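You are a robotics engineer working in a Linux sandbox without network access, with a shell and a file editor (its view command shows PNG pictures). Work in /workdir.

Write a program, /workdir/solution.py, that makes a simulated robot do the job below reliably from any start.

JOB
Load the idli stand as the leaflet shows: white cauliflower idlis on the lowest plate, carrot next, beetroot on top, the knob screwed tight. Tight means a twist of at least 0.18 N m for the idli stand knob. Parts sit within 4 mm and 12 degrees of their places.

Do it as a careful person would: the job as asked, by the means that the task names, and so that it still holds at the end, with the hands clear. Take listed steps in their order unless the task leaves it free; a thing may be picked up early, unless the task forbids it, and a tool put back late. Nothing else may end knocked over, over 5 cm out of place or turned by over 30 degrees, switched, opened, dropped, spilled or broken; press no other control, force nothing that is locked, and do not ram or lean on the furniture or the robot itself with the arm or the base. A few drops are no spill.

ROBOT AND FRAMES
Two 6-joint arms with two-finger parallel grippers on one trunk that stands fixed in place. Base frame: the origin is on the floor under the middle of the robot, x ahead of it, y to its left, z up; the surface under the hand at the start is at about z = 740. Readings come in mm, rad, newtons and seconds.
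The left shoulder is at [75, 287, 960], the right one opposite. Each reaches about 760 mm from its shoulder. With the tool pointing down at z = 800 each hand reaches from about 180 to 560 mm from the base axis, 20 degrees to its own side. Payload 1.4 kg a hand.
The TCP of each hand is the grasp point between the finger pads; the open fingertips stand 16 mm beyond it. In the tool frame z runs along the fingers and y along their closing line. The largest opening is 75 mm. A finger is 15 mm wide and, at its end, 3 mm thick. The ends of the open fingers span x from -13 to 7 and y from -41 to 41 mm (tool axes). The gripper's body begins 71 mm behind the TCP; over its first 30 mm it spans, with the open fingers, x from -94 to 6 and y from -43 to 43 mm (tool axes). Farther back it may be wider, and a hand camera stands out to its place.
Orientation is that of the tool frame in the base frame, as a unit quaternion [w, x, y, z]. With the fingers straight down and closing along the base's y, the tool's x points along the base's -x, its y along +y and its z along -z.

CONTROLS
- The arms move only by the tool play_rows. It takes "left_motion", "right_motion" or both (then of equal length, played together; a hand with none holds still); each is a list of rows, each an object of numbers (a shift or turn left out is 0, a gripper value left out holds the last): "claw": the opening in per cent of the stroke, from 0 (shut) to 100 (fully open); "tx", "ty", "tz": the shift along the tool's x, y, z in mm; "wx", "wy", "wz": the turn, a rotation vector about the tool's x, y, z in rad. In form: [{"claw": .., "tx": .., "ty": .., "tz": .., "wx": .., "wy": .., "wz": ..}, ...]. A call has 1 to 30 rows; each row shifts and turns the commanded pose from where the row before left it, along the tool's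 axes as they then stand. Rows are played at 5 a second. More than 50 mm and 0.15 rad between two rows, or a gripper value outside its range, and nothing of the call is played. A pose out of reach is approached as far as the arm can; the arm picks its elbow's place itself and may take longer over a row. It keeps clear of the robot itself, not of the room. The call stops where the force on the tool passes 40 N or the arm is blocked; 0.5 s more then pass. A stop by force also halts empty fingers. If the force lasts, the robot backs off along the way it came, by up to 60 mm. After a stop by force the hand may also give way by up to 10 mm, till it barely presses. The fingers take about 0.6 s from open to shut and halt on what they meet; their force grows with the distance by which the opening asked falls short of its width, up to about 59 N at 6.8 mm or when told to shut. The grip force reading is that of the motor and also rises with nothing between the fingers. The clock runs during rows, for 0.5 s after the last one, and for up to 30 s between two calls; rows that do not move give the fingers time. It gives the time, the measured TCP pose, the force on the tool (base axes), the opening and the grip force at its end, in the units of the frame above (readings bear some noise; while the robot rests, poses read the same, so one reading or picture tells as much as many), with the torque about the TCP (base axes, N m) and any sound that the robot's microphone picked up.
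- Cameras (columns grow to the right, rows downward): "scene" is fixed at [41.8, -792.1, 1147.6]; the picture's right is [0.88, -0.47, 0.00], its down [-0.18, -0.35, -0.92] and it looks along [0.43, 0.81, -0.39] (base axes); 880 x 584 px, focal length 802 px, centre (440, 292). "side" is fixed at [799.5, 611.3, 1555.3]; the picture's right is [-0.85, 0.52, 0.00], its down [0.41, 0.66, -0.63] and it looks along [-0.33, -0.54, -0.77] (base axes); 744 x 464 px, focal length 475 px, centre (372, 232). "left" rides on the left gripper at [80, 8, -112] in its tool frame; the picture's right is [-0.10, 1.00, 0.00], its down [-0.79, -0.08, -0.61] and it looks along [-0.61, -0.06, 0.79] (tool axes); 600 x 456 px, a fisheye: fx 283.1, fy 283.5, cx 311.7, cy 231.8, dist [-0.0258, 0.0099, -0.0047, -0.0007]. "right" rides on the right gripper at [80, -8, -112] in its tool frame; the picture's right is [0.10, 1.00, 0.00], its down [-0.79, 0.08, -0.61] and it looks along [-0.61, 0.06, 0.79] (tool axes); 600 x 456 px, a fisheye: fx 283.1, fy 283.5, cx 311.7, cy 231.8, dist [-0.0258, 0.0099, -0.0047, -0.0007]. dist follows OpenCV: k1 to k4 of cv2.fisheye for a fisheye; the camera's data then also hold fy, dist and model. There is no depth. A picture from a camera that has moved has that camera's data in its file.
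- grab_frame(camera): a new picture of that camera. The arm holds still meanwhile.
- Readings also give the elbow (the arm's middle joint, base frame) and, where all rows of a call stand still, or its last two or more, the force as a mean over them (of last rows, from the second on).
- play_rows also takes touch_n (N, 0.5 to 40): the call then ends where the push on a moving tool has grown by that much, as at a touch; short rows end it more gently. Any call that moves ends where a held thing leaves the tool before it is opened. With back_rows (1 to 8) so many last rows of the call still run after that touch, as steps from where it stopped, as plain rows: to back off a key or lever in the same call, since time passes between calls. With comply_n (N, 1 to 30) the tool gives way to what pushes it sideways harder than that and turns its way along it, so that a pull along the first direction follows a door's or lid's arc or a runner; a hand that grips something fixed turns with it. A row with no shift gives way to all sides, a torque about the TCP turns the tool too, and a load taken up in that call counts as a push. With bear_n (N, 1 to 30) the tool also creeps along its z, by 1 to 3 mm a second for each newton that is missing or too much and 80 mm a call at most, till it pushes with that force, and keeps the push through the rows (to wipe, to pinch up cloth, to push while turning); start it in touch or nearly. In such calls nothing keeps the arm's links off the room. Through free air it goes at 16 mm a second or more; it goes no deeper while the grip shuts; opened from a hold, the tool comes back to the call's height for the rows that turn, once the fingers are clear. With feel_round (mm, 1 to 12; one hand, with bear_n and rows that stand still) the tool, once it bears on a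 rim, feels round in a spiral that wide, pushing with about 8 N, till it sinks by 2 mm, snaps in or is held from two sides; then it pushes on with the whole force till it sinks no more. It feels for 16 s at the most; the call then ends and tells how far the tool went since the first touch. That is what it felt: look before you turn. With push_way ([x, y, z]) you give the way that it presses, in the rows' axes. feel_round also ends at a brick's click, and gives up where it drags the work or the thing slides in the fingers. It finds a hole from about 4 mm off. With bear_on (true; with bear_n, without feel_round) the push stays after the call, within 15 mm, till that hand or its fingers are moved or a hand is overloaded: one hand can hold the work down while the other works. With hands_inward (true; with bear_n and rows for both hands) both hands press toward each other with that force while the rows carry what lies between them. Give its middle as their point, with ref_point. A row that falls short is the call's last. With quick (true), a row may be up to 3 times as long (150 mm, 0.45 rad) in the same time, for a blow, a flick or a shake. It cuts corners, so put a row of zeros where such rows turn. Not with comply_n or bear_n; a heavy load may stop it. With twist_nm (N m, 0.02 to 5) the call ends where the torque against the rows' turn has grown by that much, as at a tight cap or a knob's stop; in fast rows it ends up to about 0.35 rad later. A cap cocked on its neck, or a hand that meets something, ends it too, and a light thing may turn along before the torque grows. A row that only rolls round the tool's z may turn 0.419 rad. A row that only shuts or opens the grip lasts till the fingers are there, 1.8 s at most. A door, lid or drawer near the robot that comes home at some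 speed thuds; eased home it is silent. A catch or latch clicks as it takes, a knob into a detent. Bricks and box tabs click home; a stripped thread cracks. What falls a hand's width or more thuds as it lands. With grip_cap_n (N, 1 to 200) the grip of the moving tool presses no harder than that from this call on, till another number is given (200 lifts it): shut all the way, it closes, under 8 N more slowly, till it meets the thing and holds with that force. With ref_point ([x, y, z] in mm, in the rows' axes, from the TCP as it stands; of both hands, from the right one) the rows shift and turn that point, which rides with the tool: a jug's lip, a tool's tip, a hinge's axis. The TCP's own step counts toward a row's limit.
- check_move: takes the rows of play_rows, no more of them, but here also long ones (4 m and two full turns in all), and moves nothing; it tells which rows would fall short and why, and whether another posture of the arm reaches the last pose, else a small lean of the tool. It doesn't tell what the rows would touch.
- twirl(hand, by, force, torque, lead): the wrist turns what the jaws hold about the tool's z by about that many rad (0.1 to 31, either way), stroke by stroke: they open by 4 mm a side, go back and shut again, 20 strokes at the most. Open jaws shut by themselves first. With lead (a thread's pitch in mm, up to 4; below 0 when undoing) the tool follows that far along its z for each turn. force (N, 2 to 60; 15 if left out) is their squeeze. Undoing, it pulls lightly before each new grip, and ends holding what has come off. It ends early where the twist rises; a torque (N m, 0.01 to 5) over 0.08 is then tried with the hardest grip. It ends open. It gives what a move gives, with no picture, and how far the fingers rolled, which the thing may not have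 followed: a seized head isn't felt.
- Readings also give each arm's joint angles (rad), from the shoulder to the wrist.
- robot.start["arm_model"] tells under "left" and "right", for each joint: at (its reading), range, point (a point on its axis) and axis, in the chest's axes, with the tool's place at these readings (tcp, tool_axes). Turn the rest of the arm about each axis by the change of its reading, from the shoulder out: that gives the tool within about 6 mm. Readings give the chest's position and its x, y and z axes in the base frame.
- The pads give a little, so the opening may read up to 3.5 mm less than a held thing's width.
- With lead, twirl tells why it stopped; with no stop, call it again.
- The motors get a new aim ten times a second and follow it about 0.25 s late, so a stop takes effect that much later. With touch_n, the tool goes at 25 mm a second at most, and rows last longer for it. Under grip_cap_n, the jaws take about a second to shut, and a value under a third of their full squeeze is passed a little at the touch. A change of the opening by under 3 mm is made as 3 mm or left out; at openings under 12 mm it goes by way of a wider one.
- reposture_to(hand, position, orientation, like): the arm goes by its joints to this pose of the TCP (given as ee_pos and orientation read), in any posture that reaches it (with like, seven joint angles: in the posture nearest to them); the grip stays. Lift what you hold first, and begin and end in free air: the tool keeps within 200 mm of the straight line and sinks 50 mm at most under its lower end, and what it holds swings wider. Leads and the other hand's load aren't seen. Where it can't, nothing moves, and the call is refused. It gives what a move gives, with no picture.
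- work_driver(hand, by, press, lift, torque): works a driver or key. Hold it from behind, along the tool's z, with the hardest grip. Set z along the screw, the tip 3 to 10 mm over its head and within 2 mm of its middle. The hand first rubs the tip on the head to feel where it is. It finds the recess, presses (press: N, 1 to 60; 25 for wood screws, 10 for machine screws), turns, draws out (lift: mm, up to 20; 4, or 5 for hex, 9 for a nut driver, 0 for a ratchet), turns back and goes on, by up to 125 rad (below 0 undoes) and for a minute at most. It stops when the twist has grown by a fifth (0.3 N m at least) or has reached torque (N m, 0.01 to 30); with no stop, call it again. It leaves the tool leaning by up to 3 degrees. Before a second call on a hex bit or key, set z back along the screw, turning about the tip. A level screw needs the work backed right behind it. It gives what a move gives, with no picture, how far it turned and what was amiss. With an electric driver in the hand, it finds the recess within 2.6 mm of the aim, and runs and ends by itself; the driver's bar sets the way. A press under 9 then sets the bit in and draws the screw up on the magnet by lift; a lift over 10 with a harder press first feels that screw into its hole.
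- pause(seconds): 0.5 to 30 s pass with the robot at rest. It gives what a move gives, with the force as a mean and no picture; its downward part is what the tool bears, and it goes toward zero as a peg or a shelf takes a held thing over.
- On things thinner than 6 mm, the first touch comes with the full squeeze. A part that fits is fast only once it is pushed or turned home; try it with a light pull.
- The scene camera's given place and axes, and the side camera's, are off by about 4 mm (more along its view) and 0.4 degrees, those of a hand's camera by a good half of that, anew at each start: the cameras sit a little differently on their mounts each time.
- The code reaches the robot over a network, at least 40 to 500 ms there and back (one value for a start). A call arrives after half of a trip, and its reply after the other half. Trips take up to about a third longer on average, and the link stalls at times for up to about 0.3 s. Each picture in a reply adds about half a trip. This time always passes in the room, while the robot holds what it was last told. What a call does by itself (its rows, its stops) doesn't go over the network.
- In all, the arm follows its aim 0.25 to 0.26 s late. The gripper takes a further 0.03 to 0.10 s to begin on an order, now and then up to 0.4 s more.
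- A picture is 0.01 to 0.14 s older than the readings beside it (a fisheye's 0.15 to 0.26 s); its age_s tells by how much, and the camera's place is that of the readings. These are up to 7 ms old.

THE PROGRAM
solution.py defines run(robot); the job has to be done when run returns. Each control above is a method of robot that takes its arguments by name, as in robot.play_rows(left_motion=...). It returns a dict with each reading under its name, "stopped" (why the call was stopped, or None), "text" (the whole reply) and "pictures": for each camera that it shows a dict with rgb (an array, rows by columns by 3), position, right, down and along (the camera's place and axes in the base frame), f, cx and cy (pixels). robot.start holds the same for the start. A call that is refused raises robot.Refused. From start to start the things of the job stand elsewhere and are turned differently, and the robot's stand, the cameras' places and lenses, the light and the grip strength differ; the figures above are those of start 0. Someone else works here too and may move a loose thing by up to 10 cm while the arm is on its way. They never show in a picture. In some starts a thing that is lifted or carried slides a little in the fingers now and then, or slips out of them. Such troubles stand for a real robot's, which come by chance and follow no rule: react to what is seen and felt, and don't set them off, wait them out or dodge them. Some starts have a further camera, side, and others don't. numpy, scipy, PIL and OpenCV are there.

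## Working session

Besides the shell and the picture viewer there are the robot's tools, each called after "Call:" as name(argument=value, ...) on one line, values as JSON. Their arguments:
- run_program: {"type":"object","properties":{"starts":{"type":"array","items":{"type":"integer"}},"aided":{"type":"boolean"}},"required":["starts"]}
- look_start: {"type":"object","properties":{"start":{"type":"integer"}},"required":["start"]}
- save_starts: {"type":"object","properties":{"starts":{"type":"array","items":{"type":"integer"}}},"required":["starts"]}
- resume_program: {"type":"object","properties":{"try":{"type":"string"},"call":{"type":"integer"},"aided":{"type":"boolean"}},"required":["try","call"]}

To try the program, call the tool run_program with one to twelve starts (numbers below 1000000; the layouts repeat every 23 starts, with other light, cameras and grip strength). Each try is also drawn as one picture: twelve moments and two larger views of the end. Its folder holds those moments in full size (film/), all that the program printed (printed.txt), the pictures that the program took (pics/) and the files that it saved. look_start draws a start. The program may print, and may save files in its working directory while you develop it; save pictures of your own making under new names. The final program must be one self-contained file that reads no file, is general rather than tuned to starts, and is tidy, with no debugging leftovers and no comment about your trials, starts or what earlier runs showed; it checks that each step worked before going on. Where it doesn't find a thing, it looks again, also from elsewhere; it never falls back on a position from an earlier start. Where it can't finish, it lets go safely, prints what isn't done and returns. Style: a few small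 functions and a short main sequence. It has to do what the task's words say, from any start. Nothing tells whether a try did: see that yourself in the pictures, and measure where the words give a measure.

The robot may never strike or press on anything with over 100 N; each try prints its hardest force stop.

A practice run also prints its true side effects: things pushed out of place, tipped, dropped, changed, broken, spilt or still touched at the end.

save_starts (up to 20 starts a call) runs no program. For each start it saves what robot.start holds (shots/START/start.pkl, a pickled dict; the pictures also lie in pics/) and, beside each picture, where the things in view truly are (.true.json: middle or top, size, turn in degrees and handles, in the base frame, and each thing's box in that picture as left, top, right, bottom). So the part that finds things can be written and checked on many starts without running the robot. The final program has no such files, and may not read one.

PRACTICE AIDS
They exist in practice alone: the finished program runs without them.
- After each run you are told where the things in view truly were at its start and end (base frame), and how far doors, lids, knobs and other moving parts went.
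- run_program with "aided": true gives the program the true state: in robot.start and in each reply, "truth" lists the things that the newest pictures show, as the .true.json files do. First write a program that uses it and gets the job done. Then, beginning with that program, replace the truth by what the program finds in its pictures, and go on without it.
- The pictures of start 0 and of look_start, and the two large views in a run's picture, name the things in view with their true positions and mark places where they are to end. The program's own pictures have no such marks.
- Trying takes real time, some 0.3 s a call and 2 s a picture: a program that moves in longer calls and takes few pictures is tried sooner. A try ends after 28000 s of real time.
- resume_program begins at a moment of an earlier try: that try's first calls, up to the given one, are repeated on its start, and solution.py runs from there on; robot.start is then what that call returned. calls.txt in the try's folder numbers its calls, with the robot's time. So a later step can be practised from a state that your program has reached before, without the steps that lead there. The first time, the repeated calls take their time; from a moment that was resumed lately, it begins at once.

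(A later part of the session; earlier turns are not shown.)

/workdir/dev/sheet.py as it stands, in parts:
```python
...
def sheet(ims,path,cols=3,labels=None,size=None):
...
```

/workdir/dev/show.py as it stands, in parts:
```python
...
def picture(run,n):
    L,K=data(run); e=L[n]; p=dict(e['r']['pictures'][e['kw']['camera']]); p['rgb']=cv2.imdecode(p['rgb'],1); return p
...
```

```bash
cd /workdir; cat src/e_arm.py src/f_plan.py src/f_seek.py
```

```text
# ---------------------------------------------------------------- moving an arm

FRICTION = np.array([0.003, 0.012, 0.008, 0.008, 0.008, 0.0065])  # how far each joint trails its aim
PLAY = np.array([0.0027, 0, 0, 0, 0.001, 0.0012])  # of the gears that no weight holds to one side
STIFFNESS = 1000 * np.array([80, 80, 80, 10, 10, 10])  # N mm per rad
PAD = np.array([0.0, 0.0, 9.0])  # where the fingers hold things, in the tool's axes


class Arm:
    """One arm. Poses are those of its pads in the map; q is what the motors read, aim what they are told."""

    def __init__(self, robot, name, world):
        self.robot, self.name, self.world = robot, name, world
        self.side = 1 if name == 'left' else -1
        self.slot = np.arange(ERRORS) + (ERRORS if name == 'right' else 0)
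        self.q = self.aim = self.q_looked = np.delete(robot.start[name + '_joint angles'], 2)
        self.play, self.friction, self.weight, self.held = np.zeros(6), FRICTION, 0.0, None
        self.note(robot.start)
        p, R, _ = forward(self.side, self.q)
        camera = robot.start['pictures'][name]
        axes = Rotation.from_matrix(np.transpose([camera[k] for k in ('right', 'down', 'along')])).as_matrix()
        self.mount = R.T @ (camera['position'] - p) - PAD, R.T @ axes

    def pass_through(self, q):
        self.q, self.play = q, np.clip(self.play + q - self.q, -PLAY, PLAY)

    def note(self, reply):
        """Take over the readings of a reply."""
        self.pass_through(np.delete(reply[self.name + '_joint angles'], 2))
        self.gap, self.twist = reply[self.name + '_finger_gap'], reply[self.name + '_wrist_torque'][2]
        self.reply = reply  #dev

    def pose(self, q=None, errors=None):
        """Where the pads truly are, and the tool's axes, when the motors read q."""
        e = self.world.x[self.slot] if errors is None else errors
        q = self.q if q is None else q
        true = q + e[OFFSET] + e[LOCAL] - np.clip(self.play + q - self.q, -PLAY, PLAY)
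        true[1:5] += e[BENDING] * weight_torques(self.side, q, self.weight)
        p, R, _ = forward(self.side, true)
        tilt, base = turn([*e[TILT], 0]), shoulder(self.side)
        return base + e[SHIFT] + tilt @ (p + R @ PAD - base), tilt @ R

    def solve(self, p, R):
        """What the motors have to read for this pose."""
        e, base = self.world.x[self.slot], shoulder(self.side)
        tilt = turn([*e[TILT], 0])
        q = inverse(self.side, base + (p - R @ PAD - base - e[SHIFT]) @ tilt, tilt.T @ R) - e[OFFSET] - e[LOCAL]
        q[1:5] -= e[BENDING] * weight_torques(self.side, q, self.weight)
        return q + np.clip(self.play + 5 * (q - self.q + self.play), -PLAY, PLAY)

    def levers(self, q):
        """How the tool moves with each joint: a row a joint."""
        return np.array([forward(self.side, q + d)[0] - forward(self.side, q - d)[0] for d in np.eye(6) / 200]) * 100

    def sag(self, q):
        """How far the aim has to lead for the soft joints to bear the load."""
        return self.weight * self.levers(q)[:, 2] / STIFFNESS

    def camera_on_hand(self, e):
        return self.mount[0] + e[CAMERA_SHIFT], turn(e[CAMERA_TURN]) @ self.mount[1]

    def camera(self):
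        """The camera's place and axes, and how both sway with each of the arm's errors."""
        def place(e):
            (p, R), (t, S) = self.pose(errors=e), self.camera_on_hand(e)
            return p + R @ t, R @ S
        errors = self.world.x[self.slot]
        t, R = place(errors)
        sway = [np.r_[u - t, turn_of(S @ R.T)] for u, S in map(place, errors + np.diag(ERROR_SPREAD / 100))]
        return t, R, np.array(sway).T * 100 / ERROR_SPREAD

    def look(self):
        """Take a picture and correct the map by it."""
        world, picture = self.world, self.robot.grab_frame(camera=self.name)['pictures'][self.name]
        world.fade(self.slot[LOCAL], 0.9 * np.exp(-np.linalg.norm(self.q - self.q_looked)), ERROR_SPREAD[LOCAL])
        self.q_looked, world.looks = self.q, world.looks + 1
        t, R = self.camera_on_hand(world.x[self.slot])
        view = View(picture, (t + PAD, R), self.gap, self.held.hull() + PAD if self.held else None)
        doubt = np.sqrt(np.diag(world.P)[self.slot[OFFSET]]).max()
        for blur in (10, 4, 1) if doubt > 0.015 else (1,):
            world.take_in(self, view, blur)
        world.note_table(view)
        if self.held:
            self.held.measure(view, *self.pose())
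        dev.looked(self, view)  #dev
        return view

    def jump(self, q):
        """Go to these readings by the joints, which also makes the aim known again."""
        p, R, _ = forward(self.side, q)
        orientation = np.roll(Rotation.from_matrix(R).as_quat(), 1).tolist()
        try:
            self.note(self.robot.reposture_to(hand=self.name, position=p.tolist(), orientation=orientation))
            self.aim = q
        except self.robot.Refused:
            self.aim = self.q

    def play_rows(self, aims, claw=None, **options):
        """Send the motors through these aims, a row for each."""
        for start in range(0, len(aims), 30):
            rows, (p, R, _) = [], forward(self.side, self.aim)
            for aim in aims[start:start + 30]:
                next_p, next_R, _ = forward(self.side, aim)
                step = np.r_[R.T @ (next_p - p), turn_of(R.T @ next_R)]
                rows.append(dict(zip(('tx', 'ty', 'tz', 'wx', 'wy', 'wz'), step.tolist())))
                p, R = next_p, next_R
            if claw is not None:
                rows[0]['claw'] = claw
            reply = self.robot.play_rows(**{self.name + '_motion': rows}, **options)
            if len(rows) > 6 and not reply['stopped']:
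                for passed in aims[start:start + len(rows) - 3]:
                    self.pass_through(passed + np.clip(self.q - passed, -FRICTION, FRICTION))
            self.aim = aim
            self.note(reply)
            self.check(reply['stopped'])

    def check(self, stopped):
        """Raise Trouble if a move was stopped or the load is gone."""
        if stopped:
            self.jump(self.q)
        if self.held and self.gap < self.held.width - 4:
            load, self.held, self.weight = self.held, None, 0.0
            raise Trouble(f'the {load.kind} slipped out of the fingers')
        if stopped:
            raise Trouble(stopped)

    def follow(self, path, step=40.0):
        """Go through these readings in rows no longer than step, leading each joint by its friction."""
        aims, q, aim = [], self.q, self.aim
        lead = np.clip(self.aim - self.q - self.sag(self.q), -2.5 * self.friction, 2.5 * self.friction)
        for goal in path:
            way, far = np.sign(goal - q), abs(goal - q)
            needed = way * np.where(far > 0.015, self.friction, np.maximum(self.friction, way * lead))
            lead = np.where(far > 0.001, needed, np.clip(lead, -0.7 * self.friction, 0.7 * self.friction))
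            change = np.clip(goal + lead + self.sag(goal), LOW, HIGH) - aim
            poses = [forward(self.side, aim + k * change) for k in np.linspace(0, 1, 5)]
            size = max(max(np.linalg.norm(b[0] - a[0]) / step, np.linalg.norm(turn_of(a[1].T @ b[1])) / 0.135)
                       for a, b in zip(poses, poses[1:]))
            aims += [aim + k * change for k in np.linspace(0, 1, int(4 * size) + 2)[1:]]
            q, aim = goal, aim + change
        self.play_rows(aims + aims[-1:])
        trailing = np.clip(way * (aim - self.q - self.sag(self.q)), 0.4 * FRICTION, 2 * FRICTION)
        self.friction = self.friction + 0.2 * (far > 0.04) * (trailing - self.friction)

    def line(self, p, R, step=30.0):
        """Move straight to p."""
        start = self.pose()[0]
        path = [self.solve(point, R) for point in np.linspace(start, p, int(np.linalg.norm(p - start) / step) + 2)[1:]]
        if min(map(leeway, path)) < -0.02:
            raise Trouble('a pose is out of reach')
        self.follow(path, step + 8)

    def settle(self, p, R, within=1.2, height=1.8):
        """Nudge the tool until it is at the pose; the last bit with the wrist, which moves most finely."""
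        for _ in range(6):
            at, axes = self.pose()
            dev.log('   settle', at - p, turn_of(axes @ R.T) / DEG)  #dev
            if abs(at[2] - p[2]) > height or apart(at, p) > 3 + within or np.linalg.norm(turn_of(axes.T @ R)) > 0.02:
                self.follow([self.solve(p, R)])
            elif apart(at, p) > within:
                nudge = np.linalg.solve(self.levers(self.q)[3:5, :2].T, (p - at)[:2])
                self.follow([self.q + np.r_[0, 0, 0, nudge, 0]])
            else:
                return

    def grip(self, opening, **options):
        """Open or shut the fingers to this width."""
        self.play_rows([self.aim], claw=float(np.clip(opening / 0.75, 0, 100)), **options)


# ---------------------------------------------------------------- keeping clear

PARKED = np.array([280, 420, 980.0])  # the left hand's place of rest
SHELF = 165.0, 900.0  # front and top of what the arms stand on


def hand_balls(gap):
    """Balls (x, y, z, radius) that cover the hand, in the tool's axes from the pads."""
    def row(a, b, n):
        return np.linspace(a, b, n)
    finger = np.concatenate([row([7, 0, 16, 0], [7, 0, -58, 0], 12), row([7, 3, 16, 0], [7, 7, -5, 0], 3),
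                             row([7, 7, -5, 0], [7, 29, -50, 0], 5), row([-5, 0, 16, 0], [-45, 0, -35, 0], 8),
                             row([-5, 3, 16, 0], [-45, 20, -35, 0], 6), row([-55, 10, -50, 9], [-85, 12, -58, 9], 4)])
    finger[:, 1] += gap / 2
    rails = [[x, y, -68, 10] for x in np.linspace(-84, -3, 8) for y in np.linspace(-33, 33, 7)]
    motor = [*row([-44, 0, -100, 31], [-44, 0, -190, 33], 6), [-82, 0, -95, 16]]
    camera = [*row([-10, 0, -122, 7], [70, 0, -122, 9], 10), [86, 0, -121, 21]]
    return np.concatenate([finger, finger * [1, -1, 1, 1], rails, motor, camera]) - [*PAD, 0]


def obstacles(arm, but=None):
    """Upright cylinders (x, y, radius, top) around the other arm and the things in the map."""
    world, other = arm.world, -arm.side
    found = [[*shoulder(other)[:2], 80, 1300], [PARKED[0], PARKED[1] * other, 110, 1300]]
    for t in {*world.things, world.stand} - {but, None}:
        if t.kind == 'plate':
            found += [[*t.c[:2], 81, t.c[2] - 7], [*t.c[:2], 12, t.c[2] + 14]]
        else:
            found.append([*t.c[:2], SHAPES[t.kind][0], t.c[2] + TOPS[t.kind] - SHAPES[t.kind][1]])
        if t.kind == 'foot' or t is world.stand:
            found += [[*t.c[:2], 6.5, ROD_TOP], [*t.c[:2], 17 if world.seat > ROD_TOP else 12, world.seat]]
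    return np.array(found + [[*world.cup(i)[:2], 27, world.cup(i)[2] + 11] for i in world.filled])


def clearance(arm, q, balls, cylinders):
    """How near the hand, its load and the forearm come to the table, the things and what lies behind them."""
    p, R = arm.pose(q)
    read, _, joints = forward(arm.side, q)
    outward = rot(2, -arm.side * q[0]) @ rot(1, q[1:4].sum()) @ [-1, 0, 0]  # where the wrist's motor stands out
    links = np.r_[joints[3] + np.outer([0, 40, 72], outward), np.linspace(joints[2], joints[1], 5)] + p - R @ PAD - read
    c, radius = np.r_[p + balls[:, :3] @ R.T, links], np.r_[balls[:, 3], np.full(len(links), 44)]
    beside = np.hypot(c[:, :1] - cylinders[:, 0], c[:, 1:2] - cylinders[:, 1]) - cylinders[:, 2]
    above = c[:, 2:] - cylinders[:, 3]
    things = np.where((beside > 0) & (above > 0), np.hypot(beside, above), np.maximum(beside, above)).min(1)
    shelf = np.maximum(c[:, 0] - SHELF[0], c[:, 2] - SHELF[1])
    behind = arm.world.back + 0.4 * (c[:, 2] - TABLE) - c[:, 0]
    return (np.min([things, shelf, behind, c[:, 2] - TABLE + 12], 0) - radius).min()


def awkwardness(arm, points, R, balls, cylinders):
    """A cost of having the pads at these points: infinite where the arm cannot or would touch something."""
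    qs = [arm.solve(point, R) for point in points]
    slack = min(map(leeway, qs))
    if slack < 0.06:
        return np.inf
    clear = min(clearance(arm, q, balls, cylinders) for q in qs)
    return np.inf if clear < 2 else 0.3 / min(slack, 0.4) + 20 / min(clear, 25)


def within_reach(arm, p, R):
    """Readings for the pose, or for the nearest one toward the arm's comfortable range."""
    outward = (p - shoulder(arm.side)) * [1, 1, 0]
    outward *= 1 - 330 / np.linalg.norm(outward)
    qs = [arm.solve(p - share * outward, R) for share in np.linspace(0, 1, 11)]
    return limited(next((q for q in qs if leeway(q) > -0.15 and q[2] > LOW[2]), qs[-1]))


def climb(arm, p, R, height, step=45.0):
    """Readings from p straight up to the height, as well as the arm can."""
    heights = np.linspace(p[2], height, int((height - p[2]) / step) + 2)[1:] if height > p[2] + 8 else []
    return [within_reach(arm, np.r_[p[:2], z], R) for z in heights]


def travel(arm, p, R):
    """Go to a pose by the lowest way that keeps clear of everything."""
    goal, cylinders, balls = arm.solve(p, R), obstacles(arm), hand_balls(arm.gap)
    if leeway(goal) < 0:
        raise Trouble('a place is out of reach')
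    if arm.held:
        balls = np.r_[balls, np.pad(arm.held.hull(), ((0, 0), (0, 1)))]
    ends = [(arm.pose(q)[0], clearance(arm, q, balls, cylinders) - 3) for q in (arm.q, goal)]

    def is_clear(q, margin):
        needed = min(clear + 0.1 * np.linalg.norm(arm.pose(q)[0] - end) for end, clear in ends)
        return clearance(arm, q, balls, cylinders) > min(needed, margin)
    for margin, height in product((25, 8), (0, 850, 900, 965, 1000, 1050)):
        way = [arm.q, *climb(arm, *arm.pose(), height), *climb(arm, p, R, height)[::-1], goal]
        steps = np.concatenate([np.linspace(a, b, int(abs(b - a).max() / 0.04) + 2)[1:] for a, b in zip(way, way[1:])])
        if all(is_clear(q, margin) for q in steps):
            dev.log('  travel', arm.name, p, 'margin', margin, 'height', height, 'ends', [e[1] for e in ends])  #dev
            return arm.follow(way[1:], 35 if arm.held else 45)
    raise Trouble('there is no clear way for the hand')


def park(arms, but=None):
    """Take the arms out of the way."""
    for arm in arms:
        place = PARKED * [1, arm.side, 1]
        if arm is not but and np.linalg.norm(arm.pose()[0] - place) > 30:
            travel(arm, place, tool(np.pi, -0.15))
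            arm.jump(arm.q)


# ---------------------------------------------------------------- finding the parts

# Places of the left hand from which the table is looked over: x, y, z, heading and lean in degrees.
OUTLOOKS = [(350, 40, 970, 170, -12), (350, 120, 965, -115, 12), (400, 250, 950, -100, 20), (380, 300, 970, 180, -10),
            (470, 110, 965, 165, -25), (490, 330, 930, 180, -20), (330, 340, 890, 100, 20), (300, 380, 890, -100, 20)]
FAR_OUTLOOKS = [(530, 400, 900, 180, -25), (480, 450, 900, 120, 0), (550, 250, 940, 180, -30), (520, 300, 900, -120, 0),
                (540, 100, 960, 130, -20), (400, 480, 900, 180, 0), (260, 160, 960, 100, 0)]


def look_from(arm, outlook):
    """Take a picture from one of the outlooks, mirrored for the right hand, if the hand gets there."""
    x, y, z, heading, lean = outlook
    q = within_reach(arm, np.array([x, y * arm.side, z], float), tool(heading * arm.side * DEG, lean * DEG))
    if clearance(arm, q, hand_balls(arm.gap), obstacles(arm)) > 15:
        with suppress(Trouble):
            travel(arm, *arm.pose(q))
        arm.look()


def nearest_outlooks(arm):
    return sorted(OUTLOOKS + FAR_OUTLOOKS, key=partial(apart, arm.pose()[0] * [1, arm.side, 1]))


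def shows(arm, thing):
    """Whether a thing shows where the map has it, from here or from elsewhere."""
    arm.look()
    for outlook in nearest_outlooks(arm)[:3]:
        if not thing.in_view and thing in arm.world.things:
            look_from(arm, outlook)
    return thing.in_view


def survey(arms):
    """Look the table over with both hands, which also shows the errors of their readings."""
    for arm in arms:
        arm.jump(arm.solve(PARKED * [1, arm.side, 1], tool(np.pi, -0.15)))
    for arm in arms:
        park(arms, arm)
        for outlook in OUTLOOKS:
            look_from(arm, outlook)


def search(arms):
    """Look from place after place, beginning where a hand is, until no part is missing."""
    world = arms[0].world
    for arm in sorted(arms, key=lambda a: -apart(a.pose()[0], PARKED * [1, a.side, 1])):
        for outlook in nearest_outlooks(arm):
            if not world.missing():
                return
            dev.log(' missing', dict(world.missing()))  #dev
            park(arms, arm)
            look_from(arm, outlook)
            if any(t.sightings == 1 and t.in_view and t.name in world.missing() for t in world.things):
                look_from(arm, np.add(outlook, (-15, 15, 10, 0, 0)))
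```

```bash
cd /workdir; cat src/g_hold.py src/h_job.py
```

```text
# ---------------------------------------------------------------- taking and setting down

# How each kind is handled: height of the pads, height of the approach above that, opening to come with,
# least and greatest width when held, squeeze (N), weight (N).
Handling = namedtuple('Handling', 'height hover opening least most squeeze weight')
HANDLING = {'spacer': Handling(751.5, 55, 40, 19, 23.5, 200, 0.3), 'plate': Handling(764.5, 55, 42, 19, 23.5, 200, 1.5),
            'idli': Handling(759.5, 55, 64, 45, 55, 4, 0.3), 'knob': Handling(764, 55, 50, 29, 36, 200, 0.3),
            'foot': Handling(865, 70, 40, 6, 8.6, 200, 4.4)}
Grip = namedtuple('Grip', 'arm heading lean end way')  # end: the heading at the goal; way: which goal
HEADINGS = np.arange(36) * 10 * DEG


class Load:
    """What a hand holds: its middle c, from the pads, and its axes, both in the tool's axes."""

    def __init__(self, arm, thing, yaw):
        p, R = arm.pose()
        self.name, self.kind, self.width, self.origin = thing.name, thing.kind, arm.gap, (thing.c, yaw)
        self.c, self.axes = (thing.c - p) @ R * [1, 0, 1], R.T @ rot(2, yaw)

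    def hull(self):
        """Points around the load."""
        radius, height, _ = SHAPES[self.kind]
        rims = [(radius + 3) * ring(16) + UP * (z - height) for z in (TABLE, min(TOPS[self.kind], height + 14))]
        return self.c + np.concatenate(rims) @ self.axes.T

    def pose_for(self, c, yaw):
        """The hand's pose that has the load level at c."""
        R = rot(2, yaw) @ self.axes.T
        return c - R @ self.c, R

    def measure(self, view, p, R):
        """See how a spacer or a plate now sits in the fingers of a hand at this pose."""
        c, axes = p + R @ self.c, R @ self.axes
        if self.kind == 'spacer':
            shift, score = view.locate([c + radius * ring(40) @ axes.T for radius in (11.1, 6.9)], 6)
            dev.log('   held', shift @ R, score)  #dev
            self.c = self.c + (score > 0.55) * shift @ R * [1, 0, 1]
        elif self.kind == 'plate':
            ahead, across = np.cross(R[:, 1], UP), R[:, 1]
            guesses = grid([8, 10, 0.3, 0.3], (9, 7, 13, 15)) @ block_diag([ahead, UP], [across, UP])
            if plate := view.plate(c, axes, guesses, np.array([3, 3, 3, 0.05, 0.05, 0.05])):
                dev.log('   held', (plate.c - c) @ R, turn_of(plate.axes @ axes.T) @ R / DEG)  #dev
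                self.c, self.axes = (plate.c - p) @ R, R.T @ plate.axes


def grip_points(thing, c):
    """Where the pads hold the thing when its middle is at c, and where they hover above that."""
    how = HANDLING[thing.kind]
    p = c + UP * (how.height - SHAPES[thing.kind][1])
    return p, p + how.hover * UP


def costs(arm, thing, points, lean):
    """The awkwardness of having the pads at these points with the thing, for each heading."""
    balls, cylinders = hand_balls(HANDLING[thing.kind].opening), obstacles(arm, thing)
    return np.array([awkwardness(arm, points, tool(heading, lean), balls, cylinders) for heading in HEADINGS])


def choose_grip(arms, thing, ways, leans, yaw=None):
    """The easiest grip to bring a thing's middle through the points of one of the ways, or None.

    There the thing is to have the yaw, if one is given, but for quarter turns."""
    start, end = np.meshgrid(HEADINGS, HEADINGS, indexing='ij')
    penalty = 0.1 * abs(wrap(start - end)) + sum(10 * (QUARTER / 2 - abs(wrap(start - h, QUARTER))) for h in thing.failed_headings)
    if yaw is not None:
        penalty[abs(wrap(thing.yaw_after(start, end) - yaw, QUARTER)) > 5.01 * DEG] = np.inf
    best, least = None, np.inf
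    for (rank, lean), arm in product(enumerate(np.array(leans) * DEG), arms):
        taking = penalty + 0.3 * rank + costs(arm, thing, grip_points(thing, thing.c), lean)[:, None]
        for way, goals in enumerate(ways):
            if taking.min() + 1.5 < least:
                total = taking + costs(arm, thing, [grip_points(thing, c)[0] for c in goals], lean)
                if total.min() < least:
                    best, least = Grip(arm, start.flat[total.argmin()], lean, end.flat[total.argmin()], way), total.min()
    dev.log(' grip', thing.name, thing.c, best and (best.arm.name, np.array(best[1:4]) / DEG, best.way), least)  #dev
    return best


def hover(arms, thing, grip):
    """Look at a thing from just above where it is to be taken."""
    arm, was = grip.arm, thing.c
    park(arms, arm)
    arm.grip(HANDLING[thing.kind].opening)
    travel(arm, grip_points(thing, thing.c)[1], tool(grip.heading, grip.lean))
    arm.look()
    if not thing.in_view or (thing.kind == 'plate' and thing.yaw is None):
        thing.failed_headings.append(grip.heading)
        thing.sightings = min(thing.sightings - 1, 2)
        raise Trouble(f'the {thing.kind} does not show where it was')
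    if apart(thing.c, was) > 8:
        raise Trouble(f'the {thing.kind} is not where it was')


def take(thing, grip):
    """Go down on a thing, grip it and lift it."""
    arm, how, R = grip.arm, HANDLING[thing.kind], tool(grip.heading, grip.lean)
    p, above = grip_points(thing, thing.c)
    arm.line(p, R)
    arm.settle(p, R, 1.5)
    arm.grip(0, grip_cap_n=how.squeeze)
    dev.log(' gripped', thing.name, arm.gap, arm.pose()[0] - p)  #dev
    if not how.least <= arm.gap <= how.most:
        thing.failed_headings.append(grip.heading)
        arm.world.loosen(thing, 3)
        raise Trouble(f'the fingers did not close squarely on the {thing.kind}')
    arm.held, arm.weight = Load(arm, thing, thing.yaw_after(grip.heading, grip.heading)), how.weight
    arm.world.things.remove(thing)
    arm.line(above, R)
    arm.look()


def let_go(arm):
    """Take the strain off the arm, open the fingers and draw back."""
    arm.held, arm.weight = None, 0.0
    arm.follow([arm.q])
    arm.grip(max(arm.gap + 11, 40))
    with suppress(Trouble):
        rise(arm)


def rise(arm):
    """Go straight up from the table or the stand, and off the rod if the hand is at it."""
    world, (p, R) = arm.world, arm.pose()
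    top = min(p[2] + 50, ROD_TOP + 25)
    if any(apart(t.c, p) < 25 for t in [world.stand, *world.loose('foot')] if t):
        top = max(ROD_TOP, world.seat) + (45 if arm.held else 25)
    arm.follow([arm.q, *climb(arm, p, R, top, 25)], 38)


def set_down(arm, place, yaw):
    """Put the load on the table; returns it as a thing in the map."""
    load, world = arm.held, arm.world
    c = np.r_[place[:2], SHAPES[load.kind][1]]
    travel(arm, *load.pose_for(c + 55 * UP, yaw))
    arm.look()
    if any(apart(t.c, c) < SHAPES[t.kind][0] + SHAPES[load.kind][0] for t in world.loose(*PARTS)):
        raise Trouble(f'something lies where the {load.kind} was to go')
    p, R = load.pose_for(c, yaw)
    arm.line(p + 6 * UP, R)
    arm.settle(p + 6 * UP, R, 3, 3)
    arm.line(p - 2 * UP, R)
    p, R = arm.pose()
    thing = world.add(load.name, np.r_[(p + R @ load.c)[:2], c[2]], (4, 4, 0.5))
    thing.sightings = 2
    let_go(arm)
    if not shows(arm, thing):
        raise Trouble(f'the {load.kind} is not where it was put')
    return thing


# ---------------------------------------------------------------- room on the table

def short(value, least):
    return np.maximum(least - value, 0)


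def cheapest(cost):
    if not np.isfinite(cost.min()):
        raise Trouble('there is no room on the table')
    return CELLS[np.unravel_index(cost.argmin(), cost.shape)]


def upright_reach(arm):
    """How far from its shoulder the arm can turn the upright hand over the rod."""
    def slack(r):
        return leeway(arm.solve(shoulder(arm.side) * [1, 1, 0] + [0.7 * r, -0.7 * r * arm.side, ROD_TOP + 25], tool(np.pi - arm.side * np.pi / 4)))
    return next((r for r in range(420, 300, -5) if slack(r) > 0.1), 300)


def knob_arm(arms):
    return max(arms, key=lambda arm: upright_reach(arm) - apart(shoulder(arm.side), arm.world.site))


def choose_site(arms):
    """A place for the stand that both hands reach well, one of them upright."""
    world, reach = arms[0].world, [distances(shoulder(arm.side)) for arm in arms]
    cost = 3 * np.min([short(upright_reach(arm), r) for arm, r in zip(arms, reach)], 0) + short(460, np.max(reach, 0))
    cost += np.where(world.room() < 68, np.inf, short(CELLS[..., 0], 310))
    for t in world.loose('plate', *COLOURS):
        cost += 0.3 * short(distances(t.c), 185) + np.where(distances(t.c) < 71 + SHAPES[t.kind][0], np.inf, 0)
    for t in world.loose('spacer', 'knob'):
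        cost += 8 * (distances(t.c) < 140)
    return cheapest(cost)


def shift(arms, thing, users):
    """Move a part to a free place away from the stand's site that one of the users reaches well."""
    world, radius = arms[0].world, SHAPES[thing.kind][0]
    reach = np.min([distances(shoulder(arm.side)) for arm in users], 0)
    others = [distances(t.c) - SHAPES[t.kind][0] for t in world.things if t is not thing]
    room, away = np.min([world.room(), *others], 0) - radius, distances(world.site) - radius
    cost = 4 * short(room, 34) + 3 * short(away, 155) + 2 * short(440, reach) + short(CELLS[..., 0], 280) + short(reach, 250)
    cost += 0.05 * distances(thing.c) + 2 * short(450, abs(CELLS[..., 1]))
    cost[(room < 12) | (away < 90) | (distances(thing.c) < 30)] = np.inf
    for _ in range(8):
        c = np.r_[cheapest(cost)[:2], thing.c[2]]
        if grip := choose_grip(arms, thing, [[c, c + 55 * UP]], (0, -15, -30, -40, -48)):
            hover(arms, thing, grip)
            take(thing, grip)
            return set_down(grip.arm, c, thing.yaw_after(grip.heading, grip.end))
        cost[distances(c) < 70] = np.inf
    raise Trouble(f'the {thing.kind} is out of reach')


def clear_site(arms):
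    """Move the small parts off the stand's site."""
    world = arms[0].world
    for thing in world.loose('spacer', 'knob'):
        if thing in world.things and apart(thing.c, world.site) < 135:
            shift(arms, thing, [knob_arm(arms)] if thing.kind == 'knob' else arms)


def fetch(arms, users, name, ways, leans, yaw=None):
    """Have one of the users take a part so that it can go one of the ways; returns the grip and the part's yaw there.

    Of the idlis the farthest goes first, while most cups are free. A part that lies awkwardly is moved."""
    world = arms[0].world
    for _ in range(4):
        things = world.loose(name)
        if not things:
            raise Trouble(f'there is no {name} to be seen')
        if name in COLOURS:
            things.sort(key=lambda t: -min(apart(t.c, shoulder(arm.side)) for arm in users))
        for thing in things:
            if grip := choose_grip(users, thing, ways, leans, yaw):
                hover(arms, thing, grip)
                end = thing.yaw_after(grip.heading, grip.end)
                askew = 0 if yaw is None else wrap(yaw - end, QUARTER)
                if abs(askew) > 8 * DEG:
                    break
                take(thing, grip)
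                return grip, end + askew
        else:
            shift(arms, things[0], users)
    raise Trouble(f'no {name} can be brought to the stand')


# ---------------------------------------------------------------- the steps

def place_stand(arms, name):
    """Carry the stand to where both hands reach it. Gripping its square rod tells how that is turned."""
    world = arms[0].world
    if world.site is None:
        world.site = choose_site(arms)
    dev.log('site', world.site, [(apart(world.site, shoulder(a.side)), upright_reach(a)) for a in arms])  #dev
    clear_site(arms)
    if not world.loose(name):
        raise Trouble('the stand is not to be seen')
    stand = world.loose(name)[0]
    c = np.r_[world.site[:2], stand.c[2]]
    grip = choose_grip(arms, stand, [[c, c + 70 * UP]], (-35, -45, -55, -25), bearing(c, shoulder(-1)))
    if not grip:
        raise Trouble('the stand is out of reach')
    hover(arms, stand, grip)
    take(stand, grip)
    world.stand = set_down(grip.arm, c, grip.end)
    world.stand.yaw = grip.end


def on_rod(world, kind, z):
    """The middle of a part on the rod's line whose underside is at z."""
    return np.r_[world.stand.c[:2], z + SHAPES[kind][1] - TABLE]


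def lower(arm, z, yaw, aside=0):
    """Move the load along the rod until its underside is at z; tells how far above that it stays."""
    p, R = arm.held.pose_for(on_rod(arm.world, arm.held.kind, z) + aside, yaw)
    arm.line(p, R)
    dev.log(' lower', z, arm.pose()[0] - p, arm.gap)  #dev
    return arm.pose()[0][2] - p[2]


def find_stud(arm, yaw, depth):
    """Set the load's hole on the stud, trying around if need be, until it goes down by depth."""
    world, load = arm.world, arm.held
    travel(arm, *load.pose_for(on_rod(world, load.kind, ROD_TOP + 22), yaw))
    arm.look()
    for aside in np.r_[np.zeros((2, 3)), 2.5 * ring(6), 5 * ring(8)]:
        lower(arm, ROD_TOP + 7, yaw, aside)
        arm.look()
        arm.settle(*load.pose_for(on_rod(world, load.kind, ROD_TOP + 7) + aside, yaw), 0.7, 2.5)
        if lower(arm, ROD_TOP - 13, yaw, aside) < 13 - depth:
            return
        world.loosen(world.stand, 0.5)
    raise Trouble(f'the {load.kind} does not go onto the rod')


def slide_down(arm, z, yaw):
    """Turn the load until it passes from the stud onto the square of the rod, and lower it to z."""
    for wiggle in np.array([0, 8, -8, 20, -20, 35, -35]) * DEG:
        if lower(arm, max(ROD_TOP - 32, z), yaw + wiggle) < 6:
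            return lower(arm, z, yaw + wiggle)
        lower(arm, ROD_TOP - 10, yaw + wiggle)
    raise Trouble(f'the {arm.held.kind} does not pass onto the square of the rod')


def thread_on(arms, name, yaw=None):
    """Put a spacer or a plate over the rod and lower it onto the stack; returns the arm that did it."""
    world = arms[0].world
    lowest = max(world.seat, 790 - (HANDLING[name].height - TABLE))  # any lower, the rod meets the hand's camera
    way = [on_rod(world, name, z) for z in (ROD_TOP + 22, lowest)]
    grip, yaw = fetch(arms, arms, name, [way], (20, 25, 15, 5, -10, -25), yaw)
    find_stud(grip.arm, yaw, 7)
    try:
        slide_down(grip.arm, lowest, yaw)
    except Trouble:
        if grip.arm.held:  # what slips here runs down the rod by itself
            raise
    let_go(grip.arm)
    world.loosen(world.stand, 1.5)
    world.seat += STACKED[name]
    return grip.arm


def add_spacer(arms, name):
    thread_on(arms, name).look()


def add_plate(arms, name):
    """Thread a plate on and see that it lies on the stack; from then on it stands for the stand."""
    world = arms[0].world
    clear_site(arms)
    arm = thread_on(arms, name, world.stand.yaw)
    plate = world.add(name, on_rod(world, name, world.seat - STACKED[name]), (2, 2, 3))
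    world.things = [t for t in world.things if t is not world.stand]
    plate.yaw, world.stand, world.filled = world.stand.yaw, plate, []
    if not shows(arm, plate):
        raise Stuck('a plate does not lie on the stack')
    dev.log(' plate at', plate.c, plate.yaw / DEG % 90)  #dev


def off_cup(arm, name, cup):
    """How far an idli lies from the middle of its cup, judged by the plate's holes in the same picture."""
    world, view = arm.world, arm.look()
    c, plate = world.cup(cup), view.level_plate(world.stand.c, 3)
    if plate:
        c = min(plate.c + CUPS @ plate.axes.T, key=partial(apart, c))
    shift, score = view.locate([view.outline('idli', c)], 12)
    dev.log(' in cup', shift, score, bool(plate), view.colour(c + shift + 8 * UP))  #dev
    if view.colour(c + shift + 8 * UP) not in (name, None) and score < 0.5:
        raise Trouble('the idli did not stay in its cup')
    return shift * (score > 0.5)


def serve(arms, name):
    """Put an idli into an empty cup of the top plate, and set it right if it does not sit in the middle."""
    world = arms[0].world
    empty = [cup for cup in range(4) if cup not in world.filled]
    ways = [[c + 3 * UP, c + 35 * UP, np.r_[c[:2], ROD_TOP + 20]] for c in map(world.cup, empty)]
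    grip, yaw = fetch(arms, arms, name, ways, (0, -10, 10, -20, -30, -40))
    arm, cup, origin = grip.arm, empty[grip.way], grip.arm.held.origin
    for limit in (3, 3, 3.5, 4, np.inf):
        travel(arm, *arm.held.pose_for(world.cup(cup) + 35 * UP, yaw))
        arm.look()
        p, R = arm.held.pose_for(world.cup(cup), yaw)
        arm.line(p + 5 * UP, R)
        arm.settle(p + 3 * UP, R)
        let_go(arm)
        shift = off_cup(arm, name, cup)
        if np.linalg.norm(shift) < limit:
            return world.filled.append(cup)
        arm.grip(HANDLING['idli'].opening)
        take(world.add(name, world.cup(cup) + shift + UP), grip._replace(heading=grip.end))
        arm.held.origin = origin


def over_knob(arm):
    """Where the pads hold the knob on the stud, and the heading from which they can give it half a turn."""
    c = arm.world.stand.c
    return np.r_[c[:2], KNOB_HEIGHT], bearing(c, shoulder(arm.side)) + QUARTER


def wind(arm, start, end, press):
    """Turn the upright hand about the rod from one heading to another while it presses down (N)."""
    arm.weight, p = -press, over_knob(arm)[0]
    headings = np.linspace(start, end, int(abs(end - start) / 0.125) + 2)[1:]
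    arm.follow([arm.solve(p, tool(heading)) for heading in headings], 15 if press > 5 else 40)


def grip_knob(arm, heading):
    """Open the fingers, turn the hand back from the heading and grip the knob anew."""
    how, (p, first) = HANDLING['knob'], over_knob(arm)
    wind(arm, heading, heading, 0)
    arm.grip(how.opening)
    wind(arm, heading, first, 0)
    arm.settle(p, tool(first))
    arm.grip(0, grip_cap_n=how.squeeze)
    if not how.least <= arm.gap <= how.most:
        raise Trouble('the fingers did not close on the knob')


def start_knob(arms, name):
    """Set the knob on the stud and turn it until a light pull no longer lifts it."""
    world, arm = arms[0].world, knob_arm(arms)
    fetch(arms, [arm], name, [[on_rod(world, name, z) for z in (ROD_TOP + 22, world.seat)]], (0,))
    first = over_knob(arm)[1]
    find_stud(arm, first, 4)
    for _ in range(4):
        wind(arm, first, first - np.pi, 3)
        arm.weight = 0.0
        if lower(arm, ROD_TOP + 6, first - np.pi) < -7:
            world.seat += STACKED[name]
            return let_go(arm)
        grip_knob(arm, first - np.pi)
    raise Trouble('the knob does not take on its thread')


def tighten(arms, _):
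    """Screw the knob down, half a turn to each grip. Once the stand turns along, press down to hold it."""
    world, arm = arms[0].world, knob_arm(arms)
    p, first = over_knob(arm)
    park(arms, arm)
    arm.grip(HANDLING['knob'].opening)
    travel(arm, p + 35 * UP, tool(first))
    arm.look()
    heading, press, idle = first, 2, [0.06]
    for _ in range(24):
        grip_knob(arm, heading)
        heading = first
        wind(arm, heading, heading, press)
        while heading > first - np.pi + 0.01:
            step, yaw = min((45 if press < 5 else 10) * DEG, heading - first + np.pi), world.stand.yaw
            wind(arm, heading, heading - step, press)
            world.loosen(world.stand, 0.5)
            arm.look()
            heading, twist, spun = heading - step, arm.twist - np.median(idle), yaw - world.stand.yaw
            dev.log(' wind', (heading - first) / DEG, 'press', press, 'twist', arm.twist, twist, 'spun', spun / DEG, arm.gap, arm.pose()[0] - over_knob(arm)[0])  #dev
            if press > 5 and twist > (0.25 if press > 25 else 0.33):
                return let_go(arm)
            if abs(spun) > 4 * DEG or (press < 5 and twist > 0.2):
                press = 20 if press < 5 else 28
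                wind(arm, heading, heading, press)
            elif press < 5:
                idle.append(arm.twist)
    raise Trouble('the knob does not come tight')


STEPS = {'foot': place_stand, 'spacer': add_spacer, 'plate': add_plate, **dict.fromkeys(COLOURS, serve),
         'knob': start_knob, 'tightening': tighten}


def free_hands(arms):
    """Put back what a hand still holds, and draw an empty hand back from its work."""
    for arm in arms:
        if arm.held:
            rise(arm)
            set_down(arm, *arm.held.origin)
        elif arm.pose()[0][2] < ROD_TOP + 20:
            let_go(arm)
            arm.look()


def do_step(arms, name):
    """Do one step of the leaflet; after trouble, put things in order and begin it again."""
    for attempt in range(10):
        try:
            if attempt:
                free_hands(arms)
            if attempt or name == PARTS[0]:
                search(arms)
            return STEPS[name](arms, name)
        except Trouble as trouble:
            print(f'{name}: {trouble}')
            dev.log('TROUBLE', name, trouble); dev.truth()  #dev
    raise Stuck(f'the step "{name}" did not work')


def run(robot):
    robot = dev.Tape(robot)  #dev
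    world = World()
    arms = [Arm(robot, name, world) for name in ('left', 'right')]
    try:
        survey(arms)
        dev.keep(arms)  #dev
        while world.todo:
            do_step(arms, world.todo[0])
            world.todo.pop(0)
            dev.done(world)  #dev
    except (Stuck, Trouble, robot.Refused) as trouble:
        print(f'Stopped: {trouble}. Not done: {", ".join(world.todo)}')
        dev.log('GIVEN UP', trouble)  #dev
    for tidy in (free_hands, park):
        with suppress(Trouble, robot.Refused):
            tidy(arms)
```

```bash
cd /workdir; cat dev/dev.py dev/build.py dev/show.py dev/lg.sh dev/fake.py; ls; ls runs 2>/dev/null | tail -30; df -h . | tail -1
```

```text
import pickle,os,time,json,traceback,numpy as np,cv2
np.set_printoptions(precision=1,suppress=True,linewidth=220)
F=None; G=None; RB=None; SHOW=None
def fmt(a):
    if isinstance(a,(float,np.floating)): return '%.2f'%a
    if isinstance(a,(list,tuple)): return '['+' '.join(map(fmt,a))+']'
    return str(a)
def log(*a):
    s=f'{RB.n if RB else 0:4d} '+' '.join(map(fmt,a))
    if F: F.write(s+'\n'); F.flush()
    else: print(s)
def looked(arm,v):
    W=arm.world
    log('  look',W.looks,arm.name,arm.pose()[0],''.join(t.kind[0] if t.sightings>1 else t.kind[0].upper() for t,s in v.pairs),len(W.things),'local',W.x[arm.slot[6:12]]*1e3)
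    if SHOW: SHOW(arm,v)
    if G:
        pickle.dump(dict(n=RB.n-1,arm=arm.name,t=v.t,R=v.R,gap=arm.gap,mount=arm.camera_on_hand(W.x[arm.slot]),hull=arm.held.hull() if arm.held else None,pose=arm.pose(),q=arm.q,e=W.x[:54],play=arm.play,weight=arm.weight,hand=arm.mount,raw=[(s.name,s.kind,(s.c-s.t)@s.R,s.R.T@s.cov@s.R,s.quality,s.seen) for s in getattr(v,'raw',[])],
            things=[(t.name,t.kind,t.c,t.last_seen==W.looks,t.sightings) for t in W.things],stand=W.stand and W.stand.c,yaw=W.stand and W.stand.yaw,site=W.site,back=W.back),G); G.flush()
def draw(v,W):
    m=v.lens['rgb'].copy()
    for t in W.things:
        if np.hypot(*(t.c-v.t)[:2])>3*(v.t[2]-740): continue
        cv2.polylines(m,[np.int32(v.project(v.outline(t.kind,t.c))*16)],True,(255,0,0) if t.last_seen==W.looks else (0,0,255),1,cv2.LINE_AA,4)
    return m
def light(r):
    r=dict(r)
    if 'pictures' in r: r['pictures']={c:dict(p,rgb=cv2.imencode('.png',p['rgb'])[1]) for c,p in r['pictures'].items()}
    return r
def load(run,name='calls'):
    out=[]
    with open(run+'/'+name+'.pkl','rb') as f:
        while True:
            try: out.append(pickle.load(f))
            except EOFError: return out
class End(BaseException): pass
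class Tape:
    """Logs the robot's calls; can first replay the calls of an earlier run."""
    def __init__(s,robot,replay=None,upto=10**9,write=True):
        global F,G,RB; RB=s
        s.robot,s.n,s.old,s.upto,s.f=robot,0,load(replay) if replay else [],upto,None
        s.Refused=robot.Refused if robot else type('Refused',(Exception,),{})
        if write: F=open('log.txt','w'); s.f=open('calls.pkl','wb'); G=open('looks.pkl','wb')
        s.start=s.next('start',{})
    def next(s,name,kw):
        if s.n<len(s.old) and s.n<=s.upto:
            e=s.old[s.n]
            if e['name']!=name: raise End(f'replay diverged at {s.n}: {name} for {e["name"]}')
            r=dict(e['r'])
            if 'pictures' in r: r['pictures']={c:dict(p,rgb=cv2.imdecode(p['rgb'],1)) for c,p in r['pictures'].items()}
        elif s.robot is None: raise End('end of tape')
        else:
            r=s.robot.start if name=='start' else getattr(s.robot,name)(**kw)
            e=dict(name=name,kw=kw,r=light(r),dir=os.getcwd(),k=s.n)
        if s.f: pickle.dump(e,s.f); s.f.flush()
        if r.get('stopped'): log('STOPPED',r['stopped'])
        ex=[l for l in r.get('text','').split('\n') if l and not l.startswith(('left_','right_','chest','t:')) and 'joints allow' not in l]
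        if ex and name not in('start','grab_frame'): log('TEXT',name,ex)
        if r.get('truth'): s.truth=r['truth']['things'] if isinstance(r['truth'],dict) else r['truth']
        s.t=r.get('t',s.__dict__.get('t',0)); s.n+=1; return r
    def __getattr__(s,name):
        if name.startswith('_') or name=='truth': raise AttributeError(name)
        return lambda **kw:s.next(name,kw)
def things(): return getattr(RB,'__dict__',{}).get('truth') or []
def truth():
    if things(): log('TRUE',[(t['name'].replace('small ','').replace('idli','').strip()[:5],np.array(t['centre']),int(t['yaw']),int(t['tilt'])) for t in things()])
def done(W):
    log('DONE',len(W.todo),'left; t',RB.t)
def keep(arms):
    W=arms[0].world
    log('MAP',[(t.name,t.c[:2],t.sightings) for t in W.things],'missing',dict(W.missing()))
    if F: pickle.dump(dict(x=W.x,P=W.P,bare=W.bare,back=W.back,things=[(t.name,t.c,t.sightings) for t in W.things]),open('map.pkl','wb'))
import glob,re,sys
def build(): return ''.join(open(f).read() for f in sorted(glob.glob('/workdir/src/[a-z]_*.py')))
if __name__=='__main__':
    s=build(); d=s.replace('import cv2\n','import cv2\nimport dev\n',1); open('/workdir/dev/core.py','w').write(d)
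    if sys.argv[1:2]==['dev']:
        if len(sys.argv)>2: d=d.replace('dev.Tape(robot)',f'dev.Tape(robot,"/workdir/runs/{sys.argv[2]}",{sys.argv[3]})')
        open('/workdir/solution.py','w').write("import os,sys; os.environ['OMP_NUM_THREADS']=os.environ['OPENBLAS_NUM_THREADS']='1'; sys.path.insert(0,'/workdir/dev')\n"+d)
    if sys.argv[1:2]==['final']:
        open('/workdir/solution.py','w').write(''.join(l for l in s.splitlines(True) if not l.rstrip().endswith('#dev')))
"""show.py RUN n1 n2 a-b ...: the pictures of these calls with the map drawn in."""
import os; os.environ['OMP_NUM_THREADS']=os.environ['OPENBLAS_NUM_THREADS']='1'
import sys; sys.path.insert(0,'/workdir/dev')
import dev; from core import *; from sheet import sheet
_c={}
def data(run):
    if run not in _c: _c.clear(); _c[run]=dev.load(run),{l['n']:l for l in dev.load(run,'looks')}
    return _c[run]
def picture(run,n):
    L,K=data(run); e=L[n]; p=dict(e['r']['pictures'][e['kw']['camera']]); p['rgb']=cv2.imdecode(p['rgb'],1); return p
def view(run,n):
    L,K=data(run); l=K[n]; t,R=l['mount']
    v=View(picture(run,n),(t+PAD,R),l['gap'],None if l['hull'] is None else l['hull']+PAD); v.t,v.R=l['t'],l['R']; return v,l
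def drawn(run,n):
    L,K=data(run)
    if n not in K: return picture(run,n)['rgb']
    v,l=view(run,n); m=v.lens['rgb'].copy()
    for name,kind,c,seen,k in l['things']:
        if apart(c,v.t)<3*(v.t[2]-740) and kind in SHAPES:
            P=v.project(v.outline(kind,c))
            for p in P[::2]: cv2.circle(m,tuple(np.int32(p*16)),10,(255,0,0) if seen else (0,0,255),-1,cv2.LINE_AA,4)
    return m
def numbers(run,args):
    L,K=data(run); out=[]
    for a in args:
        a,b=map(int,(a.split('-')*2)[:2]); out+=[n for n in range(a,min(b+1,len(L))) if L[n]['name']=='grab_frame']
    return out
if __name__=='__main__':
    ims=[];lab=[];args=sys.argv[1:]
    while args:
        run='/workdir/runs/'+args.pop(0); ns=[]
        while args and '_' not in args[0]: ns.append(args.pop(0))
        for n in numbers(run,ns): ims.append(drawn(run,n)); lab.append(run.split('start')[1]+':'+str(n))
    cols=1 if len(ims)==1 else 2 if len(ims)<=4 else 3 if len(ims)<=9 else 4
    sheet(ims,'/workdir/tmp/a.png',cols,lab,(600,456) if cols<4 else (450,342))
#!/bin/bash
# lg.sh RUN a b [pattern to drop]
awk -v a=$2 -v b=$3 '$1>=a && $1<=b' /workdir/runs/$1/log.txt | grep -vE "${4:-settle|TRUE}" | sed 's/ local .*//' | cut -c1-${W:-190}
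"""fake.py [-v] RUN...: plans the whole job on a saved map with a kinematic robot."""
import os; os.environ['OMP_NUM_THREADS']=os.environ['OPENBLAS_NUM_THREADS']='1'
import sys,pickle,time; sys.path.insert(0,'/workdir/dev')
import dev,core; from core import *
class Dummy:
    level_plate=lambda *a:None; locate=lambda *a:(np.zeros(3),1); colour=lambda *a:None; outline=lambda *a:None
class Fake:
    class Refused(Exception): pass
    def __init__(s,start):
        s.start=start; s.r={k:v for k,v in start.items() if k!='pictures'}; s.r['stopped']=None; s.cmd={}; s.n=0; s.rows=0; s.turns=0; s.worst=[]
    def put(s,name,p,R):
        arm=s.arms[name]; s.cmd[name]=p,R; q=np.delete(s.r[name+'_joint angles'],2); t=np.clip(inverse(arm.side,p,R),LOW,HIGH); t=t-arm.sag(t)*(arm.weight>0)
        q=t+np.clip(q-t,-FRICTION,FRICTION) if arm.weight>=0 else np.clip(t-arm.sag(t),LOW,HIGH); s.r[name+'_joint angles']=np.insert(q,2,0); return q
    def reposture_to(s,hand,position,orientation):
        s.n+=1; s.put(hand,np.array(position),Rotation.from_quat(np.roll(orientation,-1)).as_matrix()); return s.r
    def play_rows(s,**kw):
        s.n+=1; name='left' if 'left_motion' in kw else 'right'; arm=s.arms[name]; W=arm.world
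        for row in kw[name+'_motion']:
            p,R=s.cmd[name]; t=np.array([row[k] for k in('tx','ty','tz')]); w=np.array([row[k] for k in('wx','wy','wz')]); s.rows+=1
            assert np.linalg.norm(t)<50 and np.linalg.norm(w)<.15,(t,w)
            s.put(name,p+R@t,R@turn(w))
            if 'claw' in row:
                g=row['claw']*.75
                if g==0:
                    kind='knob' if W.todo[0]=='tightening' else min(W.things,key=lambda t:apart(t.c,arm.pose()[0])).kind
                    g=dict(knob=32,foot=8,idli=49,spacer=21,plate=21)[kind]; s.turns+=W.todo[0]=='tightening'
                s.r[name+'_finger_gap']=g
        s.r[name+'_wrist_torque']=[0,0,.5 if s.turns>2 else .05]
        return s.r
def play(run,verbose=False,seed=0):
    M=pickle.load(open(run+'/map.pkl','rb')); e=pickle.load(open(run+'/calls.pkl','rb')); rng=np.random.default_rng(seed)
    robot=Fake(e['r']); dev.RB=robot; robot.t=0; L=[]
    dev.log=lambda *a:(L.append(a),verbose and a[0].strip() not in('settle','lower','wind','gripped','in cup') and print(robot.n,*map(dev.fmt,a)))
    W=World(); arms=[Arm(robot,n,W) for n in('left','right')]; robot.arms={a.name:a for a in arms}
    W.x[:54]=M['x'][:54]; W.bare,W.back=M['bare'],M['back']
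    for name,c,k in M['things']:
        t=W.add(name,c); t.sightings=k
    def look(arm):
        W.looks+=1
        for t in W.things:
            t.last_seen=W.looks
            if t.kind=='plate' and t.yaw is None and apart(t.c,arm.pose()[0])<50: t.yaw=rng.uniform(0,7)
        return Dummy()
    Arm.look=look
    if not hasattr(core,'lower0'): core.lower0=core.lower
    core.lower=lambda arm,z,*a:core.lower0(arm,z,*a)-12*(z==ROD_TOP+6)
    if not hasattr(core,'shift0'): core.shift0=core.shift
    core.shift=lambda arms,t,u:(L.append(('shift',t.name)),core.shift0(arms,t,u))[1]
    for a in arms: a.jump(a.solve(PARKED*[1,a.side,1],tool(np.pi,-.15)))
    t0=time.time(); end='ok'
    if W.missing(): print('missing',dict(W.missing())); W.todo=[n for n in W.todo]; 
    try:
        while W.todo:
            if W.todo[0] in W.missing() and not W.loose(W.todo[0]): raise Stuck('not in map')
            do_step(arms,W.todo[0]); W.todo.pop(0)
        park(arms)
    except (Stuck,Trouble) as x: end=f'FAIL {x} {len(W.todo)}'
    tr=[a for a in L if a[0]=='  travel']; gr=[a for a in L if a[0]==' grip']
    print(run.split('/')[-1],end,'site',W.site[:2],[int(apart(W.site,shoulder(a.side))) for a in arms],'calls',robot.n,'rows',robot.rows,'cpu',int(time.time()-t0),'shifts',[a[1] for a in L if a[0]=='shift'],
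          'tight ways',sum(a[4]==8 for a in tr),'worst grips',[(a[1],round(float(a[4]),1)) for a in sorted([a for a in gr if a[3]],key=lambda a:-a[4])[:3]],'none',sum(not a[3] for a in gr),flush=True)
    return W,L
if __name__=='__main__':
    for r in sys.argv[1:]:
        if r!='-v': play('/workdir/runs/'+r,'-v' in sys.argv)
dev
pics
runs
shots
solution.py
src
start0
tmp
008_start0
008_start1
009_start0
010_start0
011_start0
012_start0
013_start0
013_start1
013_start10
013_start11
013_start2
013_start3
013_start4
013_start5
013_start6
013_start7
013_start8
013_start9
014_start12
014_start13
014_start14
014_start15
014_start16
014_start17
014_start18
014_start19
014_start20
014_start21
014_start22
014_start4
/dev/vda        252G  6.7G   75G   9% /
```

```bash
cd /workdir; cat > tmp/crop.py <<'EOF'
import sys; sys.path.insert(0,'/workdir/dev')
from show import *
items=[('014_start16',66),('014_start16',68),('014_start18',510),('014_start18',519),('014_start18',526),('014_start18',572),('014_start18',502),('014_start18',474),('014_start22',520)]
ims=[picture('/workdir/runs/'+r,n)['rgb'] for r,n in items]
sheet(ims,'/workdir/tmp/a.png',3,[f'{r[-2:]}:{n}' for r,n in items],(600,456))
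EOF
python3 tmp/crop.py; cat dev/sheet.py
```

```text
import cv2,numpy as np
def sheet(ims,path,cols=3,labels=None,size=None):
    h,w=size[::-1] if size else ims[0].shape[:2]; out=[]
    for i,m in enumerate(ims):
        m=np.ascontiguousarray(m)
        if m.ndim==2: m=np.dstack([m]*3)
        m=cv2.resize(np.clip(m,0,255).astype(np.uint8),(w,h),interpolation=cv2.INTER_CUBIC)
        if labels: cv2.putText(m,str(labels[i]),(4,16),0,.55,(255,255,0),1,cv2.LINE_AA)
        out.append(m)
    while len(out)%cols: out.append(out[0]*0)
    cv2.imwrite(path,np.vstack([np.hstack(out[i:i+cols]) for i in range(0,len(out),cols)])[...,::-1])
```

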